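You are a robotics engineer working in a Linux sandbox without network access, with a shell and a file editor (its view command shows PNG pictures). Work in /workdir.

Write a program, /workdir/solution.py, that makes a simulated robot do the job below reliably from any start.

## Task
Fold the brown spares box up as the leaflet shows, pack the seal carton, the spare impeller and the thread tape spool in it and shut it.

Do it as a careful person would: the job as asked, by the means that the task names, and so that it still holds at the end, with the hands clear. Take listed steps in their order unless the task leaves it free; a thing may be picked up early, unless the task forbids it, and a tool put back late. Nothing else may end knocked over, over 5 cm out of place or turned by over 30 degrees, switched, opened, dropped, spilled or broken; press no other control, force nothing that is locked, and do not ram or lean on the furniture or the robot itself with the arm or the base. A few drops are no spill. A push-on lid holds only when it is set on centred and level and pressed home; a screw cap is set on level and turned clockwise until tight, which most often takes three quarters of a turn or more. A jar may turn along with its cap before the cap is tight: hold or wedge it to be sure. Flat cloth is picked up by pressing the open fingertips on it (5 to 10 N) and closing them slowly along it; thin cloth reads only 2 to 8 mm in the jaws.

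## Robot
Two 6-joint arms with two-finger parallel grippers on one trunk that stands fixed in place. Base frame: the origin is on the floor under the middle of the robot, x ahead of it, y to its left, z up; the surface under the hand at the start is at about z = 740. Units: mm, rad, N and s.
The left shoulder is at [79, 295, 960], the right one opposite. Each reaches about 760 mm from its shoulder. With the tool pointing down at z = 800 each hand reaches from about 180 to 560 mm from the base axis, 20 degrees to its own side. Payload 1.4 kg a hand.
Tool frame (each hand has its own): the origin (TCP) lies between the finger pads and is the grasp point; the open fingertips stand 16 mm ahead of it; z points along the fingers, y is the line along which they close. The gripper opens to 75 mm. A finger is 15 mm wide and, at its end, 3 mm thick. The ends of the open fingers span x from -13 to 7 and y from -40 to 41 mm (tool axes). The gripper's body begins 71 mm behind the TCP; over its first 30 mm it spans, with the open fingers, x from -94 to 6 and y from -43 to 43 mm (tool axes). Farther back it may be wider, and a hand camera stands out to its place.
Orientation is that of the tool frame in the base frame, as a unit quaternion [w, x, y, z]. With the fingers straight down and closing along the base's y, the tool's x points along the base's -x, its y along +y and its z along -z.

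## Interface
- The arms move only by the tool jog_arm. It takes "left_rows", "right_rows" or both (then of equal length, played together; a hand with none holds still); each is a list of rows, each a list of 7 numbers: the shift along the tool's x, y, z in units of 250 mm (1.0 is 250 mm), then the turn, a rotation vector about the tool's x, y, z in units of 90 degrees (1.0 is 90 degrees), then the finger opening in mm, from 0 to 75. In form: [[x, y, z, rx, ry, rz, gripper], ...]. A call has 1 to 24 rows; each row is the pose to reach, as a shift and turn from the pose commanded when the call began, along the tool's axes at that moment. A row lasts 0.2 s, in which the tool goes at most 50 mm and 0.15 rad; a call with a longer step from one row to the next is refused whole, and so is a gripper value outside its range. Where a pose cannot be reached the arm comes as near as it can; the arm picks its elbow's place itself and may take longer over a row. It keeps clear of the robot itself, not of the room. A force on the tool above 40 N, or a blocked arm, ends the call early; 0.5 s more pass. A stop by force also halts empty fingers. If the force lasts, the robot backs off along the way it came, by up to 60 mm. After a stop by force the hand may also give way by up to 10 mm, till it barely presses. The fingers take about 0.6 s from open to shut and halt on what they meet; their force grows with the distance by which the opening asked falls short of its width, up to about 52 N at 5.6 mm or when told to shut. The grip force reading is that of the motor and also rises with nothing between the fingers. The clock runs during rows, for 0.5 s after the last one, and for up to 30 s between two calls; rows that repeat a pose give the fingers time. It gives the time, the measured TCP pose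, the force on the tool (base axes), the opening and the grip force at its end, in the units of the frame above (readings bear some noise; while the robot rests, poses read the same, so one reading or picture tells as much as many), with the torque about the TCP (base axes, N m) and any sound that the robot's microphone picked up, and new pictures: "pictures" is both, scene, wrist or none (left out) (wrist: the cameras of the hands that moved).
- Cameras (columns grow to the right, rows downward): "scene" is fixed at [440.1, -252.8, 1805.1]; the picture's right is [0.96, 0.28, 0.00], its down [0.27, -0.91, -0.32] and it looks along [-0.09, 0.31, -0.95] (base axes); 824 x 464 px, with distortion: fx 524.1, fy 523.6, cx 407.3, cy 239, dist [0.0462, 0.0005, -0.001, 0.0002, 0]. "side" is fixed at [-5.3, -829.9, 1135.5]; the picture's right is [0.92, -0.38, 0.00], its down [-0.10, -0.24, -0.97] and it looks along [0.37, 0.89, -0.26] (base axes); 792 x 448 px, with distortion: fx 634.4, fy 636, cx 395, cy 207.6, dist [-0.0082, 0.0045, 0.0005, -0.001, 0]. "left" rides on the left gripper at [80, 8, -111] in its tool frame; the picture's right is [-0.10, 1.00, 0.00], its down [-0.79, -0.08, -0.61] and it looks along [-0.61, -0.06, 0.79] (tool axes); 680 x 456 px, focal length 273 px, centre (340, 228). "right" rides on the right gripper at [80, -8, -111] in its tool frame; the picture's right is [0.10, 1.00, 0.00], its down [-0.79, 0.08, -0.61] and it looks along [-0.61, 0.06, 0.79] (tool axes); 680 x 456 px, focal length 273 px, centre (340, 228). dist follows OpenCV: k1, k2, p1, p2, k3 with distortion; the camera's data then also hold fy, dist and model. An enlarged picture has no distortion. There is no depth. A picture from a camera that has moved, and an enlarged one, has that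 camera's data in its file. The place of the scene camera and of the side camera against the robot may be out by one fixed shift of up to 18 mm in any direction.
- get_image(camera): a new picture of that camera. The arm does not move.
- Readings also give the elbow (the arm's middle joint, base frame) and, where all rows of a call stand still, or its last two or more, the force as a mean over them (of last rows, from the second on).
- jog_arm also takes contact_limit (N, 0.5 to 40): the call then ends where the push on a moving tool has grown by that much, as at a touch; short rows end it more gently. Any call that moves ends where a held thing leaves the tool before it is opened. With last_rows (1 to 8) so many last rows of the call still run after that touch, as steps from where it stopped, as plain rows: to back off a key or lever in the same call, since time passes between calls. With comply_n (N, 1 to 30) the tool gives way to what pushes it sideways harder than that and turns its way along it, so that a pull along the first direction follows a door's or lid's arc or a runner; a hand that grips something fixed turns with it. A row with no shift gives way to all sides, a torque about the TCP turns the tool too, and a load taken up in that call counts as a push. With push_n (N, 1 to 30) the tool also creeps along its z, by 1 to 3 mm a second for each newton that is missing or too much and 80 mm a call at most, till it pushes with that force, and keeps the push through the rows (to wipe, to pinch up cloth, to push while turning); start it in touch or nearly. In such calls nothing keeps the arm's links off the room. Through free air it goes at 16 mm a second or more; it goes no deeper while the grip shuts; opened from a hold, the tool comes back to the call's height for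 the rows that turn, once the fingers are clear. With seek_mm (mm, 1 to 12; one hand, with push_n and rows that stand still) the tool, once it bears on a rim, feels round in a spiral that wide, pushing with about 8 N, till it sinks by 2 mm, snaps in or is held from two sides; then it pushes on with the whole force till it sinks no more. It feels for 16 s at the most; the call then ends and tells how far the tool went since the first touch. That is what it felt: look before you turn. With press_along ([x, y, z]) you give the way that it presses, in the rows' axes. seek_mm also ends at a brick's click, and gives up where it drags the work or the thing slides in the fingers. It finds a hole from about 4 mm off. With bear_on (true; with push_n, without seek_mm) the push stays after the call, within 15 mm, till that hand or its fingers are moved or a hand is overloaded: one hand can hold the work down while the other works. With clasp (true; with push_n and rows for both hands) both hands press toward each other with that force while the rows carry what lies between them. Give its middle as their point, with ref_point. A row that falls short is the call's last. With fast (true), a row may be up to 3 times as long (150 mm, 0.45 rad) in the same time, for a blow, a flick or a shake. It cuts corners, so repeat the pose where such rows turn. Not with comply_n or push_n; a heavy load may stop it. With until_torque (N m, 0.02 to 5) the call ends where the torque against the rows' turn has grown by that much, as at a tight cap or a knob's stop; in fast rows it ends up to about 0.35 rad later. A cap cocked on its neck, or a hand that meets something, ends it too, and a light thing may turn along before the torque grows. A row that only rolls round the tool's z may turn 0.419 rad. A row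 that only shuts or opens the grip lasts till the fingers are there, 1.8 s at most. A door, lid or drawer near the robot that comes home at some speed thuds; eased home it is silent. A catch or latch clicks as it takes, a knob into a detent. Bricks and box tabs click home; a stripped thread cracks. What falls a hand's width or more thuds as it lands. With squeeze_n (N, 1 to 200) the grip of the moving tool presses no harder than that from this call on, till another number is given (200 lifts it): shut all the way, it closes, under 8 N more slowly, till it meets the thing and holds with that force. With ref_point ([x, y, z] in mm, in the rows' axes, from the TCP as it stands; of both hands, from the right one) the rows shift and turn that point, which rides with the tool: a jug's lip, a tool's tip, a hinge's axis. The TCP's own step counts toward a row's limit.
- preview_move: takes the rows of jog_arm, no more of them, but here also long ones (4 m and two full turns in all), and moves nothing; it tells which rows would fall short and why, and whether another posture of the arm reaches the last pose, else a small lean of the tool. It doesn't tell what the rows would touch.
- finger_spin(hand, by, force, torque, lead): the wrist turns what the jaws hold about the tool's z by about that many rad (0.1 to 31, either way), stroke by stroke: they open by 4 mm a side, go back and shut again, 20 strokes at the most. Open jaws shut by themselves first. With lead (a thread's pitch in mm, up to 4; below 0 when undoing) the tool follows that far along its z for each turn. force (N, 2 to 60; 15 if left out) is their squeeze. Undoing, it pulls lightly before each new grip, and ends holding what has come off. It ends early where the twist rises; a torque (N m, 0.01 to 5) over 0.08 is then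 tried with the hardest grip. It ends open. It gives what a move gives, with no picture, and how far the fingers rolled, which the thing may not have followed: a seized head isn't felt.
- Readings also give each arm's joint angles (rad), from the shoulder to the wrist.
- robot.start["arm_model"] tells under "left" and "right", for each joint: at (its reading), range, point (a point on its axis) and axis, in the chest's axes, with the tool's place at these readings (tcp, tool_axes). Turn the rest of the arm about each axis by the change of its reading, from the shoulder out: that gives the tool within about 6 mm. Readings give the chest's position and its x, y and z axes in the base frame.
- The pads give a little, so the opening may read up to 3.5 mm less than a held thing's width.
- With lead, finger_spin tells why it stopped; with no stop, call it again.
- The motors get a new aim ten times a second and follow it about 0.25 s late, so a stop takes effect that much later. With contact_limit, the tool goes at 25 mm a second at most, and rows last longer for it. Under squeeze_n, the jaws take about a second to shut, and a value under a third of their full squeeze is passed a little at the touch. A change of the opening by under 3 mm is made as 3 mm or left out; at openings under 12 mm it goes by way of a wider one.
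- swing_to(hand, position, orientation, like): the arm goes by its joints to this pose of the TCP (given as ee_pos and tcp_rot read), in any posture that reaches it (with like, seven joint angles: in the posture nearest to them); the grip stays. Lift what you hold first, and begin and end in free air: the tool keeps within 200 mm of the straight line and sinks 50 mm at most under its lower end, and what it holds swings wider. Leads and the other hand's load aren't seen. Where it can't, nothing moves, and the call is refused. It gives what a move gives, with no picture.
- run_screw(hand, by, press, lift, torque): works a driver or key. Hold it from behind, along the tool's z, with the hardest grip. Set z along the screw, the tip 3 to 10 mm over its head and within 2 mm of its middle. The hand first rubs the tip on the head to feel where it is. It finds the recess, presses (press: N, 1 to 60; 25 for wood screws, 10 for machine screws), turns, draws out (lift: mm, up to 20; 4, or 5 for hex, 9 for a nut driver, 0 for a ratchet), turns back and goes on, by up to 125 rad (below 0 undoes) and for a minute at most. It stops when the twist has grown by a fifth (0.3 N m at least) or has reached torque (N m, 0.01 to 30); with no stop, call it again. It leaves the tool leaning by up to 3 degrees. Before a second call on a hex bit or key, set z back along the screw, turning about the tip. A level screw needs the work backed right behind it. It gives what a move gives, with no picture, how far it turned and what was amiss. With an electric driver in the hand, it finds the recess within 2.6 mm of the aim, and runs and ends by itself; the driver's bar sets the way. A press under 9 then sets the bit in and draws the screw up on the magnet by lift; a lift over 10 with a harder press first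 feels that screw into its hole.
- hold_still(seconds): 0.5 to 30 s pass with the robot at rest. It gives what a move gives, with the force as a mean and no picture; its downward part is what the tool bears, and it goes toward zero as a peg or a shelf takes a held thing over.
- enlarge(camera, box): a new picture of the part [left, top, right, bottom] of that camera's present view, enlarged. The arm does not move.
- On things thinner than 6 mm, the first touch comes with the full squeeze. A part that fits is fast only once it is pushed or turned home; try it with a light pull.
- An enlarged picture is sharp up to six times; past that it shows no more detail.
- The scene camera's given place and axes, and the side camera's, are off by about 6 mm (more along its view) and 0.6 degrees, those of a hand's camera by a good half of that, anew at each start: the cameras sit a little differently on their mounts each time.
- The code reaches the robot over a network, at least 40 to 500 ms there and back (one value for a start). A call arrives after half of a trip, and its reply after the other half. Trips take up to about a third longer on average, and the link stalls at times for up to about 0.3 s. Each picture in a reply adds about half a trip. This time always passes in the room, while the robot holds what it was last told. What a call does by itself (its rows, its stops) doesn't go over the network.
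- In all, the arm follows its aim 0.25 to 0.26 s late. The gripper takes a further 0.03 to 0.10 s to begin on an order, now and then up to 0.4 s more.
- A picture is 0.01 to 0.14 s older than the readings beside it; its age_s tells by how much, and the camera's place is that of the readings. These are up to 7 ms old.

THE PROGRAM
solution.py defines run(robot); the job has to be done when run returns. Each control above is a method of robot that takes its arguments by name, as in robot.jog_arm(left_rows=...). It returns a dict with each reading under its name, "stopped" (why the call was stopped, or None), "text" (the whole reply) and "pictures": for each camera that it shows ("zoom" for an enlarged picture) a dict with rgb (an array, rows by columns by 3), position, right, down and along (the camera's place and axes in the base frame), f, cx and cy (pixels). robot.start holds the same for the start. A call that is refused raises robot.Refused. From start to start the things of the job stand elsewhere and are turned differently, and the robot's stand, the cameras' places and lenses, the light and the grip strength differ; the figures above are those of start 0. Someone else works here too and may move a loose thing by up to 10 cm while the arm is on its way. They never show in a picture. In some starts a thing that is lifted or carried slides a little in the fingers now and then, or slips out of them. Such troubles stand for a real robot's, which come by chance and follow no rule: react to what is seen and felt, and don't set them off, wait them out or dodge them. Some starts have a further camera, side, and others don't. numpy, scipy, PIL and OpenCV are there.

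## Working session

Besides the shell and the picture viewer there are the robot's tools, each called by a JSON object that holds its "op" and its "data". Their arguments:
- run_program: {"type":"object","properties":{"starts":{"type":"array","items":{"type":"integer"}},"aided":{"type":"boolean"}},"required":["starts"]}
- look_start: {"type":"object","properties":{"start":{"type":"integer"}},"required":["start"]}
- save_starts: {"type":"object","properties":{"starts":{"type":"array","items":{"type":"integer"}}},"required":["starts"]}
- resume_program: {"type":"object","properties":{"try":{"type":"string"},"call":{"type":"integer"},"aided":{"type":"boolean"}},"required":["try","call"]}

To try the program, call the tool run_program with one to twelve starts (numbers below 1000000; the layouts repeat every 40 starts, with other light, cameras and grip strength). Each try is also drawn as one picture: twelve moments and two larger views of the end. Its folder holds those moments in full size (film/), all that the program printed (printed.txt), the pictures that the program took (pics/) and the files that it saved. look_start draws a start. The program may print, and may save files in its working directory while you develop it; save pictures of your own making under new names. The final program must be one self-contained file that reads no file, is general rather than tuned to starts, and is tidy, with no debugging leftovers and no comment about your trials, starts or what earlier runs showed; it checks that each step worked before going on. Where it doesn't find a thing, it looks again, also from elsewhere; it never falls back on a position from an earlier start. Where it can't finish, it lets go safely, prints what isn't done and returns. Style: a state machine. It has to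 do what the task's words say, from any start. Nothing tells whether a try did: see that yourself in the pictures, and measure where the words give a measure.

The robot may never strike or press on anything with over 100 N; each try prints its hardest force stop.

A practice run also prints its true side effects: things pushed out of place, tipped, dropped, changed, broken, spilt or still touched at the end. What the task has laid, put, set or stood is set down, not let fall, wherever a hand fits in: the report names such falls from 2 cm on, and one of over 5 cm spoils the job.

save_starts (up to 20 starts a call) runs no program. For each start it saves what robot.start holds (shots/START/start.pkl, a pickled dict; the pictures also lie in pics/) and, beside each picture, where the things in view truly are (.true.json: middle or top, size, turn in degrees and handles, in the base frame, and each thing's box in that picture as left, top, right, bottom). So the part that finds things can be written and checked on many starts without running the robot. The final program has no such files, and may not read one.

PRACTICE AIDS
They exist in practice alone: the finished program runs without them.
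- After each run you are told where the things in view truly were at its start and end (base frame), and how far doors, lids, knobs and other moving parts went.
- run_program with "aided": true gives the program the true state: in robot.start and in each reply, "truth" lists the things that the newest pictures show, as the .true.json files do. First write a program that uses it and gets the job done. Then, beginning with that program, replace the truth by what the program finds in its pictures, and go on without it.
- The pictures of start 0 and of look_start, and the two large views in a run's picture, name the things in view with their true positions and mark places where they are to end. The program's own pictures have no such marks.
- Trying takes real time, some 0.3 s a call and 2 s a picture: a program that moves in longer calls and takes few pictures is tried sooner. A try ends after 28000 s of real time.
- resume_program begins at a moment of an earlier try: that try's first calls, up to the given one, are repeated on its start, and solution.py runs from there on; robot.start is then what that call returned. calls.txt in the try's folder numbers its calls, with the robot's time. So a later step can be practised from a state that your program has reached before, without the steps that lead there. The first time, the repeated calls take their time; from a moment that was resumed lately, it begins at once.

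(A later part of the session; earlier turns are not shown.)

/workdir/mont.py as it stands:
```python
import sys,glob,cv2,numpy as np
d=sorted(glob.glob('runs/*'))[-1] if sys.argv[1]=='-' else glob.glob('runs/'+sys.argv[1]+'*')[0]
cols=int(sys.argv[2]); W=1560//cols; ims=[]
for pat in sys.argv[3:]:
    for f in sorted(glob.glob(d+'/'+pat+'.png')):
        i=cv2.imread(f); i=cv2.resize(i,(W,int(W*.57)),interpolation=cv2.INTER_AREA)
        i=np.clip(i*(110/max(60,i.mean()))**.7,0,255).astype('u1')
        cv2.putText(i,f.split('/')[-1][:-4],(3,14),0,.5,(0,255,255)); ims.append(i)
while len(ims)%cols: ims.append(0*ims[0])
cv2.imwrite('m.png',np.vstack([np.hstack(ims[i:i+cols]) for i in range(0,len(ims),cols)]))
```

```bash
cd /workdir && python mont.py 095_start59 3 'pics/{612,631,653,676,684,707,730,753,776}_right' 2>/dev/null || python mont.py 095_start59 3 pics/612_right pics/631_right pics/653_right pics/676_right pics/684_right pics/707_right pics/730_right pics/753_right pics/776_right; head -c 1500 runs/095_start59/printed.txt | tail -c 300; grep -h "picked spare" runs/08[789]*/log.txt runs/092*/log.txt | sed -E 's/picked spare impeller//; s/yaw.*tilt [0-9]+ inbox//; s/\{[^}]*\} \[[^]]*\] [-0-9.]+//' | cut -c1-150
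```

```text
eller has slipped out of the fingers.
While packing the parts: the spare impeller is not between the fingers.
While packing the parts: the spare impeller is not between the fingers.
While packing the parts: the spare impeller is not between the fingers.
Not done: packing the parts; shutting the lid
  [ 294.  -156.1] 15 0 true [288.0, -155.0, 751.0]  [-187.6 -266.1   11. ]  [-183.  -264.7    1.4] F[ 1.  -2.  -0.2] g50.8/16.5
  [ 487.2 -169.9] 105 24 true [501.0, -160.0, 751.0]  [  28.1 -316.4   11. ]  [  15.4 -323.5   10.3] F[-0.4  0.2  0.4] g14.6/18.4
  [ 496.  -174.6] 105 24 true [517.0, -169.0, 751.0]  [  42.2 -331.3   11. ]  [  21.2 -332.8    9.7] F[-0.1  0.2 -0.4] g0.0/38.8
  [ 509.6 -186.2] 90 24 true [518.0, -193.0, 751.0]  [  36.3 -355.2   11. ]  [  30.4 -347.2    5.8] F[-1.8  0.5 -0.2] g0.0/12.8
  [ 502.6 -210.1] 90 24 true [512.0, -196.0, 751.0]  [  30.  -356.9   11. ]  [  16.7 -368.8    4.7] F[-1.8  0.1  1.1] g50.4/17.8
  [ 569.3 -315.3] 105 24 true [563.0, -322.0, 751.0]  [  30.4 -517.5   11. ]  [  38.2 -514.4    7.4] F[ 1.7 -0.5  0.8] g50.9/17.2
  [523.5 -94.4] 225 24 true [523.0, -92.0, 751.0]  [  17.3 -314.7   11. ]  [  16.1 -316.8    6. ] F[-1.7 -0.1 -0.5] g50.4/16.7
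  [ 395.3 -266.2] 90 24 true [417.0, -258.0, 751.0]  [-189.3 -349.4   11. ]  [-214.9 -347.7    5.8] F[-0.5  0.1  0.6] g51.1/17.2
  [ 465.  -253.5] 90 24 true [469.0, -253.0, 751.0]  [ 203.3 -237.9   11. ]  [ 199.7 -240.5    2.6] F[-0.3  1.2  1.6] g50.8/19.1
  [ 502.5 -247.7] 90 24 true [497.0, -242.0, 751.0]  [ -78.6 -408.8   11. ]  [ -73.  -418.9    6.5] F[0.  0.4 1. ] g50.7/16.8
  [ 557.3 -150.1] 225 24 true [545.0, -160.0, 751.0]  [  61.6 -354.3   11. ]  [  76.8 -350.5    1.1] F[0.7 0.4 2.3] g50.8/18.4
  [ 433.7 -275.4] 90 24 true [428.0, -281.0, 751.0]  [-147. -394.   11.]  [-141.2 -391.3    1.4] F[-0.4  0.5  0.9] g50.6/16.8
  [ 351.8 -173.2] 210 0 true [354.0, -181.0, 751.0]  [-165.6 -356.7   11. ]  [-164.4 -347.    -0.8] F[1.2 1.3 2.3] g50.8/16.1
  [ 352.2 -355.8] 180 24 true [345.0, -365.0, 751.0]  [ 103.7 -495.6   11. ]  [ 112.4 -487.7    2.6] F[-0.1  0.6  1.6] g50.8/16.2
  [ 413.4 -295.5] 90 24 true [417.0, -307.0, 751.0]  [-213.2 -417.2   11. ]  [-209.3 -403.4    1.9] F[0.1 0.8 2.5] g51.1/16.2
  [470.2 -81. ] 105 24 true [476.0, -79.0, 751.0]  [-112.5 -322.5   11. ]  [-117.5 -322.     4.9] F[ 0.2 -0.5  0.3] g50.9/17.1
  [ 291.7 -100.1] 225 0 true [284.0, -109.0, 751.0]  [-161.1 -236.    11. ]  [-150.5 -231.9    0.5] F[-1.   0.7  2.7] g51.0/17.6
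  [ 354.8 -169.8] 90 24 true [355.0, -183.0, 751.0]  [-346.2 -338.7   11. ]  [-337.5 -326.6    0.2] F[-0.7 -0.7 -0.5] g50.8/16.9
  [ 547.9 -185.7] 105 24 true [544.0, -195.0, 751.0]  [  59.5 -358.2   11. ]  [  64.1 -349.5    0.1] F[-0.1 -1.   1.2] g51.0/17.6
  [621.8 -47.3] 195 35 true [624.0, -55.0, 751.0]  [ 107.5 -374.5   11. ]  [ 107.6 -367.7    1. ] F[-0.1  0.4  1.3] g50.7/16.3
  [ 324.7 -359.9] 45 24 true [327.0, -366.0, 751.0]  [-224.8 -499.2   11. ]  [-224.9 -493.     3.1] F[ 0.5 -0.2  3. ] g51.0/16.5
  [468.9 -81.5] 105 24 true [476.0, -79.0, 751.0]  [-135.4 -308.9   11. ]  [-141.2 -310.1    3.5] F[-0.9  2.   0.3] g50.9/17.6
  [338.1 -80.5] 15 0 true [339.0, -82.0, 751.0]  [-191.9 -321.8   11. ]  [-189.8 -323.     1.7] F[-1.  -1.9  2.1] g51.0/18.1
  [294.4 -97.9] 225 0 true [282.0, -107.0, 751.0]  [-164.1 -232.9   11. ]  [-149.6 -229.     3.8] F[-0.4 -0.   5.3] g50.8/16.8
  [ 487.6 -381.8] 180 24 true [466.0, -390.0, 751.0]  [   5.7 -608.5   11. ]  [  30.  -603.8    3.1] F[-0.3 -0.1  2.2] g50.8/16.2
```

View /workdir/m.png

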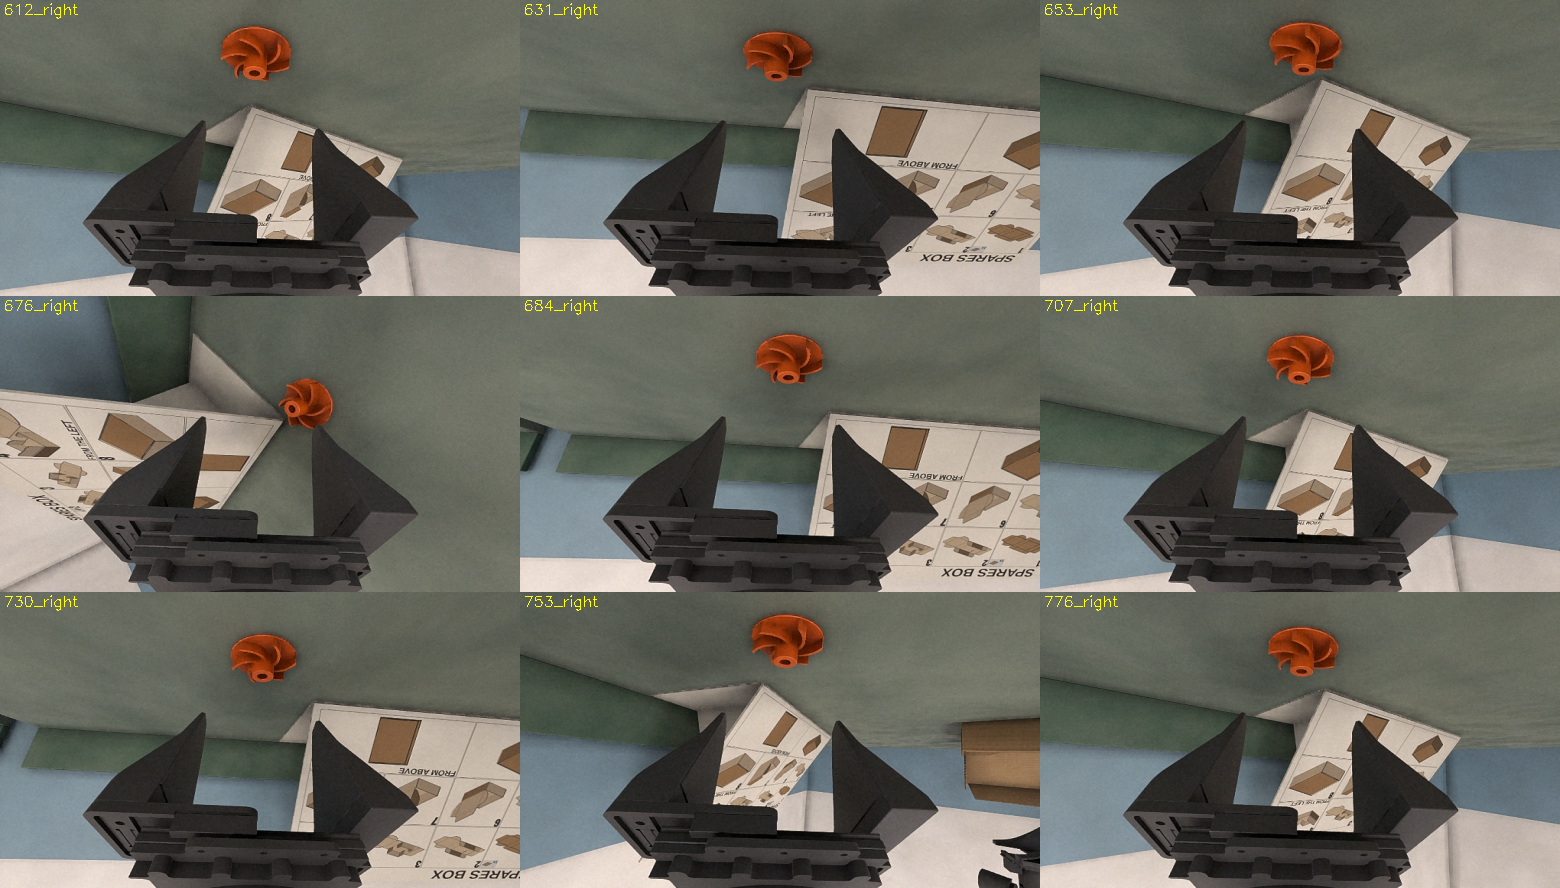

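```bash
cd /workdir && wc -l core.py sv.py job.py final.py && ls runs | tail -20
```

```text
   866 core.py
   278 sv.py
  1354 job.py
  2457 final.py
  4955 total
088_start9
089_start11
089_start14
089_start15
089_start16
089_start17
089_start8
090_start15
091_start15
092_start11
092_start15
092_start16
092_start17
092_start25
092_start8
093_start17
094_start17
095_start58
095_start59
095_start60
```

```bash
cd /workdir && grep -n "^class \|^    def \|^def " job.py
```

```text
16:def sin(angle):
20:def cos(angle):
24:def heading(angle):
28:def ray(angle):
32:def between(a, b, step):
37:def filled_in(path, count):
42:def springs_back_to(angle):
47:class Way:
56:    def keys(self):
60:class Across(Way):
65:    def __init__(self, name, side, lean, along=0):
77:    def pose(self, x, w, tilt, y=0):
82:    def polar(self, radius, angle):
86:    def scoop_keys(self):
90:class Pinch(Across):
95:    def keys(self):
100:class Swing(Across):
105:    def __init__(self, name, side, lean, top):
110:    def viewing(self):
113:    def keys(self):
118:class Stand(Swing):
121:    def keys(self):
125:class Grasp(Way):
130:    def __init__(self, name, angles, flip, lean):
138:    def pose(self, back=0, **angles):
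142:    def keys(self):
146:class Handle(Grasp):
149:    def __init__(self, name, angles, flip, lean, rise):
155:def handles(names, angles):
160:class EarTurn(Grasp):
165:    def __init__(self, name, angles, flip, lean):
171:    def at(self, angle, back=0):
174:    def start(self):
177:    def first(self, back=0):
180:    def keys(self):
184:class Lift(Grasp):
189:    def __init__(self, name, angles, flip, lean):
193:    def keys(self):
197:class WallGrasp(Way):
202:    def __init__(self, u, flip, lean):
206:    def pose(self, back=0):
209:    def keys(self):
213:def wall_grasps():
217:class Shut(Way):
228:    def __init__(self, angles, side, lean, u):
238:    def at(self, wall, lid, tilt, gap, back=0):
244:    def push(self, wall, lid, tilt, gap):
248:    def keys(self):
253:class PressShut(Shut):
256:    def keys(self):
260:class Hold(Way):
265:    def __init__(self, v, direction, lean):
271:    def pose(self, up=0):
274:    def keys(self):
278:def holds(*spots):
282:class Roll(Across):
292:    def __init__(self, side, lean):
299:    def by_inner_wall(self, wall, bend, radius):
303:    def deep(self, wall, top, back=0):
307:    def behind(self, wall, off=0, back=0):
313:    def astride(self, height, tilt, gap):
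317:    def keys(self):
323:class Take:
326:    def __init__(self, direction, lean):
330:    def pose(self, place, up=0):
334:class Put(Way):
342:    def __init__(self, part, direction, lean, hands, others):
358:    def pose(self, up=0, spot=None):
361:    def keys(self):
365:def place_frames(places):
373:class Planner:
380:    def __init__(self, rig, scout):
386:    def note_failure(self):
389:    def failures(self, hand, way):
393:    def voxels(self, points):
396:    def map_room(self):
403:    def room(self, points, places):
408:    def on_bench(self, places, points, margin):
412:    def free(self, places):
418:    def clear_of_box(self, ways):
437:    def pair(self, ways, holding):
443:    def joints(self, hand, way, places):
449:    def reaches(self, hand, ways, places, wanted):
458:    def ranked(self, hand, ways, place, avoid, wanted):
468:    def at(self, place, ways, holding, wanted):
485:    def change(self, start, goal):
490:    def standing_sides(self):
493:    def routes(self):
513:    def station(self, ways, holding, wanted):
536:    def path(self, goal):
542:    def carrier(self, route):
563:class Carrier:
568:    def __init__(self, rig, scout, planner):
572:    def note(self, *args, **options):
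575:    def trees(self, hand, part):
581:    def worth(self, hand, poses, gap, trees):
589:    def takes(self, hand, part, place, leans, trees, crosswise=False):
596:    def confirm(self, hand, part):
605:    def pick(self, hand, part, take):
625:    def still_holds(self, hand, part):
629:    def release(self, hand, gap, up):
635:    def set_down(self, hand, part, take, place):
645:    def move_aside(self, part):
665:    def pull(self, part):
691:    def make_handy(self, part):
700:    def clear_away(self):
710:class Folder:
713:    def __init__(self, rig, scout):
719:    def note(self, *args, **options):
722:    def leg(self, pose, **options):
726:    def local(self, point):
730:    def miss(self, hand, pose):
734:    def insist(self, hand, pose, direction):
745:    def approach(self, hand, pose, grip):
753:    def check(self, hand, guesses=({},)):
759:    def has_card(self, hand):
762:    def prepare(self, ways, holding=()):
791:    def slide(self, goal, hand, way):
818:    def ease_out(self, name):
822:    def hold(self, hand, way, press=12):
828:    def let_go(self, hand, way):
832:    def measure(self, hand, spread=8, otherwise=(), **expected):
839:    def pinch(self, hand, way):
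887:    def scoop(self, hand, way):
906:    def swing(self, hand, way):
924:    def lift_edge(self, hand, way):
931:    def stand(self, names):
942:    def lift_inner_wall(self):
946:    def turn_an_ear(self, names):
956:    def turn_ear(self, hand, way):
972:    def raise_wall(self, hand, way):
987:    def break_top(self, hand, way):
1018:    def tuck(self, hand, way):
1034:    def clamp(self, hand, way):
1053:    def roll(self):
1069:    def grasp_wall(self, hand, way):
1077:    def release_wall(self, hand, way):
1080:    def lift_lid(self):
1099:    def push_lid(self, hand, way, path):
1108:    def push_lid_upright(self):
1123:    def raise_back_wall(self):
1131:    def pack(self, part):
1170:    def shut(self):
1189:    def press_lid(self, hand, way):
1199:    def shut_fully(self):
1207:class State(Enum):
1221:class Job:
1226:    def __init__(self, robot):
1234:    def troubles(self):
1238:    def run(self):
1253:    def short_of(self, **angles):
1256:    def survey(self):
1260:    def sides(self):
1267:    def back_ears(self):
1274:    def front_ears(self):
1284:    def front_wall(self):
1291:    def wings(self):
1298:    def back_wall(self):
1307:    def pack(self):
1316:    def shut(self):
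1332:    def let_go(self):
1339:    def recover(self):
1345:    def give_up(self):
1353:def run(robot):
```

```bash
cd /workdir && sed -n 320,372p job.py && sed -n 560,790p job.py
```

```text
                + [(self.astride(*k[:3]), k[2]) for k in self.TUCK[[0, 3]]] + [(self.astride(w, 0, 40), 40) for w in (7, 80)])


class Take:
    """The jaws round a part; the direction of the hand's camera is in the part's frame."""

    def __init__(self, direction, lean):
        self.direction, self.lean = direction, lean
        self.tip, self.R = 6 * abs(sin(lean)) * Z, upright(heading(direction), lean)

    def pose(self, place, up=0):
        return self.tip + [*place[:2], BENCH + up], turn(Z, place[2]) @ self.R


class Put(Way):
    """A part is lowered into the box, as near to its slot as the walls and the other parts let it and the fingers."""

    WALLS = np.array([(-85, -58), (85, 61.5)])
    FLOOR = np.array([(-81, -53), (81, 61.5)])      # what the wings and the flap leave free
    CLEAR = 72                                      # a part is edged this far from the middle, well out of the wings' way
    ABOVE, touches = 73, ('L', 'R', 'F', 'T', 'I', 'LF', 'RF', 'LB', 'RB')

    def __init__(self, part, direction, lean, hands, others):
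        self.take, self.hands, self.gap = Take(direction, lean), hands, part.width + 8
        fingers = (hand_points(self.gap) - TIP * Z) @ self.take.R.T + self.take.tip + CARD * Z
        fingers = fingers[fingers[:, 2] < 61]
        low = np.maximum(self.WALLS[0] - fingers[:, :2].min(0), self.FLOOR[0] - part.body[:, :2].min(0)) + 3.5
        high = np.minimum(self.WALLS[1] - fingers[:, :2].max(0), self.FLOOR[1] - part.body[:, :2].max(0)) - 3.5
        spots = np.insert(np.clip(np.mgrid[-8:9:2, -12:13:6].reshape(2, -1).T + part.slot, low, high), 2, 0, axis=1)
        moving = np.vstack([fingers[fingers[:, 2] < 34], part.body[part.body[:, 2] == 0] + 2 * CARD * Z])
        room = np.minimum(others.query(spots[:, None] + moving, distance_upper_bound=9)[0].min(1), 8)
        costs = np.abs(spots[:, :2] - part.slot) @ [1.2, .7] + 4 * (8 - room)
        best = np.argmin(costs)
        self.spot, self.cost = spots[best], costs[best] + .1 * abs(lean)
        self.fits = (low <= high).all() and room[best] > 2.5 and abs(self.spot[0] - part.slot[0]) < 9
        self.final = np.array([np.clip(self.spot[0], *np.array([-1, 1]) * (self.CLEAR - part.body[:, 0].max())), *self.spot[1:]])
        self.label = (part.name, direction, lean, self.spot[:2], round(room[best], 1))

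    def pose(self, up=0, spot=None):
        return self.take.pose(self.spot if spot is None else spot, CARD + up - BENCH)

    def keys(self):
        return [(self.pose(self.ABOVE), self.gap), (self.pose(), self.gap)]


def place_frames(places):
    """Rotations and shifts of box frames from rows of x, y and yaw."""
    c, s, zero = np.cos(places[:, 2]), np.sin(places[:, 2]), np.zeros(len(places))
    return np.stack([c, -s, zero, s, c, zero, zero, zero, zero + 1], -1).reshape(-1, 3, 3), np.c_[places[:, :2], zero + BENCH]


# ---------------------------------------------------------------- where to do a step


# ---------------------------------------------------------------- the steps

class Carrier:
    """Picks the parts up from the bench and sets them down on it."""

    ABOVE = 58

    def __init__(self, rig, scout, planner):
        self.rig, self.scout, self.planner = rig, scout, planner
        self.failed = []        # hands with the poses at which they did not get or set down a part

    def note(self, *args, **options):
        pass

    def trees(self, hand, part):
        """All that a hand has to keep clear of while it handles a part."""
        R, t = self.rig.belief.box()
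        things = [points for name, points in self.rig.obstacles.items() if name != part.name]
        return cKDTree(np.vstack([panel_points(self.rig.belief.angles()) @ R.T + t, *things])), cKDTree(self.planner.resting[other(hand)])

    def worth(self, hand, poses, gap, trees):
        """How easily a hand gets to these poses; 0 if it does not."""
        q, slack = self.rig.arms[hand].chain.inverse(*map(np.array, zip(*poses)), self.rig.belief.offsets(hand))
        room = slack.min() > .03 and min(self.rig.clearance(hand, k, gap, trees, False) for k in q)
        (tip, R), *_ = poses
        failures = sum(hand == h and np.linalg.norm(tip - t) < 25 and np.trace(R.T @ turned) > 2.8 for h, t, turned in self.failed)
        return (min(100 * slack.min(), 25) + 1.5 * min(room, 20)) * (room > 6) * max(1 - failures / 2, 0)

    def takes(self, hand, part, place, leans, trees, crosswise=False):
        """The ways in which a hand can take a part at a place, the best first."""
        takes = [Take(direction, lean) for lean in leans for direction in range(0, 360, 15 if part.is_round else 90 if crosswise else 180)]
        worth = [self.worth(hand, [take.pose(place), take.pose(place, self.ABOVE)], 75, trees) for take in takes]
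        order = np.argsort([.3 * abs(take.lean) - w for take, w in zip(takes, worth)])
        return [takes[i] for i in order if worth[i]]

    def confirm(self, hand, part):
        """Looks from the hand whether the part still lies where it was."""
        before = part.place
        if part not in self.scout.spot_parts(self.rig.glance(hand)):
            self.scout.put_down(part, None)
            raise Trouble(f'the {part.name} is not where it was')
        if np.linalg.norm((part.place - before) * [1, 1, 50]) > 25:
            raise Trouble(f'the {part.name} has been moved')

    def pick(self, hand, part, take):
        rig, arm = self.rig, self.rig.arms[hand]
        rig.park(other(hand))
        self.failed.append((hand, *take.pose(part.place)))      # until it has worked
        rig.travel(hand, *take.pose(part.place, self.ABOVE), 75)
        self.confirm(hand, part)
        place = part.place
        tip, R = take.pose(place)
        rig.move(hand, dict(tip=tip + 35 * Z, R=R), dict(tip=tip + 5 * Z, step=8))
        rig.settle(hand, 1.5)
        rig.move(hand, dict(tip=tip, step=2), dict(grip=0, rows=7), squeeze_n=rig.PART_SQUEEZE)
        self.note(' picked', part.name, place[:2], take.direction, take.lean, hand=hand, truth=True)
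        self.scout.put_down(part, None)
        if not -9 < arm.gap - np.ptp(part.corners @ heading(take.direction + 90)) < 4:
            raise Trouble(f'the {part.name} is not between the fingers')
        arm.load = (part.points(place) - tip) @ R + TIP * Z
        rig.move(hand, dict(tip=tip + 34 * Z, step=10))
        self.still_holds(hand, part)
        self.failed.pop()

    def still_holds(self, hand, part):
        if self.rig.arms[hand].gap < 25:
            raise Trouble(f'the {part.name} has slipped out of the fingers')

    def release(self, hand, gap, up):
        arm = self.rig.arms[hand]
        arm.grip, arm.load = arm.gap, None
        self.rig.move(hand, dict(grip=gap), dict(rows=3), squeeze_n=200)
        self.rig.move(hand, dict(tip=self.rig.tip(hand)[0] + up * Z, step=10))

    def set_down(self, hand, part, take, place):
        self.failed.append((hand, *take.pose(place)))
        self.rig.travel(hand, *take.pose(place, 34), 0)
        self.still_holds(hand, part)
        self.rig.move(hand, dict(tip=take.pose(place, 8)[0], step=10), dict(tip=take.pose(place, -1)[0], step=3))
        self.release(hand, 75, self.ABOVE)
        self.scout.put_down(part, place)
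        self.confirm(hand, part)
        self.failed.pop()

    def move_aside(self, part):
        """Lays a part far to the right, where it is out of the way and handy to pack; False if no hand can take it."""
        for each in self.scout.parts:
            self.scout.locate(each)
        (x0, y0), (x1, y1) = self.scout.bench
        spots = np.mgrid[y0 + 100:y1 - 100:25, max(x0 + 70, 290):x1 - 55:25].reshape(2, -1).T[:, ::-1]
        for hand in HANDS[::-1]:
            trees, foot = self.trees(hand, part), self.rig.arms[hand].chain.foot
            takes = self.takes(hand, part, part.place, (-25, -12, 0, 15, 25, 35, 44), trees, True)
            for spot in spots[trees[0].query(np.insert(spots, 2, BENCH, axis=1))[0] > 75] if takes else ():
                for take, swerve in product(takes[:4], (0, 45, -45, 90, -90)):
                    place = np.array([*spot, np.arctan2(*(foot[:2] - spot)[::-1]) + rad(swerve - take.direction)])
                    if all(self.worth(hand, [t.pose(place), t.pose(place, self.ABOVE)], 75, trees) > 42
                           for t in (take, Take(take.direction * part.is_round, 15))):
                        self.note('aside', hand, part.name, place[:2])
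                        self.pick(hand, part, take)
                        self.set_down(hand, part, take, place)
                        return True
        return False

    def pull(self, part):
        """Hooks the shut fingertips into a part that lies too far off and draws it nearer."""
        rig, hand = self.rig, self.scout.nearer_hand(part.points(part.place).mean(0))
        trees, home = self.trees(hand, part), unit([*rig.arms[hand].chain.foot[:2] - part.place[:2], 0])

        def tips(R):
            tip = np.array([*part.place[:2], BENCH + part.height - 4]) - (part.catch(-home) + 9) * home + 2 * R[:, 0] * [1, 1, 0]
            return tip + 40 * Z + 25 * home, tip, tip + 90 * home, tip + 100 * home + 50 * Z

        turns = [upright(home, lean) @ turn(Z, rad(roll)) for lean in (36, 42, 48, 54, 60) for roll in (-90, 90, -65, 65)]
        worth = [min(self.worth(hand, [(tip, R) for tip in tips(R)], 0, trees), 45) for R in turns]
        if not max(worth):
            raise Trouble(f'the {part.name} is out of reach')
        R = turns[np.argmax(worth)]
        rig.park(other(hand))
        rig.travel(hand, tips(R)[0], R, 75)
        self.confirm(hand, part)
        _, hooked, nearer, off = tips(R)
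        rig.move(hand, dict(tip=hooked + 16 * Z, grip=0, rows=5))
        rig.settle(hand, 2)
        rig.move(hand, dict(tip=hooked, step=3), dict(force=-2 * Z, rows=2), dict(tip=nearer, force=home - 2 * Z, step=4),
                 dict(force=0 * Z, rows=2), dict(tip=nearer + 20 * Z, step=4), dict(tip=off, step=10), dict(grip=75, rows=3))
        self.note(' pulled', part.name, np.argmax(worth), hand=hand, truth=True)
        self.scout.put_down(part, None)
        self.scout.spot_parts(rig.glance(hand))

    def make_handy(self, part):
        """Brings a part to where a hand can take it in a way that also fits into the box."""
        if self.move_aside(part):
            return
        if self.failed:
            self.failed = []
        else:
            self.pull(part)

    def clear_away(self):
        """Moves aside that part which lies most in the way; False if there is none left."""
        loose = [part for part in self.scout.parts if part.place is not None and part.spot is None and not part.moved_aside]
        for part in sorted(loose, key=lambda part: np.linalg.norm(part.place[:2] - (400, 50))):
            part.moved_aside = True
            if self.move_aside(part):
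                return True
        return False


class Folder:
    """The steps that are done on the box."""

    def __init__(self, rig, scout):
        self.rig, self.belief, self.scout, self.planner = rig, rig.belief, scout, Planner(rig, scout)
        self.carrier = Carrier(rig, scout, self.planner)
        self.outcomes = ()
        self.tight = []     # sides that may be in a wing's way

    def note(self, *args, **options):
        pass

    def leg(self, pose, **options):
        R, t = self.belief.box()
        return dict(tip=R @ pose[0] + t, R=R @ pose[1], **options)

    def local(self, point):
        R, t = self.belief.box()
        return (point - t) @ R

    def miss(self, hand, pose):
        """How far the fingertips are from a pose, in the box frame."""
        return self.local(self.rig.tip(hand)[0]) - pose[0]

    def insist(self, hand, pose, direction):
        """Pushes harder along a direction of the box frame while a crease holds the fingertips back; gives by how much."""
        force, extra = self.rig.arms[hand].force, 0
        for _ in range(4):
            short = -self.miss(hand, pose) @ direction
            if short < 1.5 or extra > 3.5:
                break
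            extra = min(extra + .3 + .2 * short, 4)
            self.rig.move(hand, dict(force=force + extra * self.belief.box()[0] @ direction, rows=2), dict())
        return extra

    def approach(self, hand, pose, grip):
        """Goes to a pose by the box and looks at it from there."""
        self.rig.travel(hand, **self.leg(pose), grip=grip)
        before = self.belief.x[Belief.BOX].copy()
        self.check(hand)
        if np.linalg.norm(self.planner.change(before, self.belief.x[Belief.BOX]) * Planner.LEVER) > 22:
            raise Trouble('the box has been moved')

    def check(self, hand, guesses=({},)):
        found = self.belief.explain([self.rig.glance(hand)], guesses)
        if not found:
            raise Trouble('the box does not look as expected')
        return found

    def has_card(self, hand):
        return 1 < self.rig.arms[hand].gap < 5

    def prepare(self, ways, holding=()):
        """Chooses how to do a step, having first slid the box to where it can be done."""
        planner, self.outcomes, self.planner.chosen = self.planner, (), []
        wanted, ways, holding = len(holding), planner.clear_of_box(ways), planner.clear_of_box(holding)
        if not ways or wanted and not holding:
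            raise Trouble('the box leaves the hand no room')
        planner.pair(ways, holding)
        for count in range(10):
            self.scout.spot_parts(self.rig.overview())
            planner.map_room()
            choice = planner.at(self.belief.x[Belief.BOX], ways, holding, .07 if count else .12)
            if choice:
                self.note('plan', choice[0], choice[1].label, choice[2] and choice[2].label)
                self.rig.park(other(choice[0]))
                self.outcomes = choice[1].outcomes
                planner.chosen = [(hand, way) for hand, way in zip((choice[0], other(choice[0])), choice[1:]) if way]
                return choice
            route = planner.station(ways, holding, .22) or planner.station(ways, holding, .14)
            if not route and self.carrier.clear_away():
                continue
            route = route or planner.station(ways, holding, .09)
            if route:
                self.slide(*planner.carrier(route))
            elif planner.failed:
                planner.failed = []
            else:
                break
        raise Trouble('there is no place at which the hands reach the box')
```

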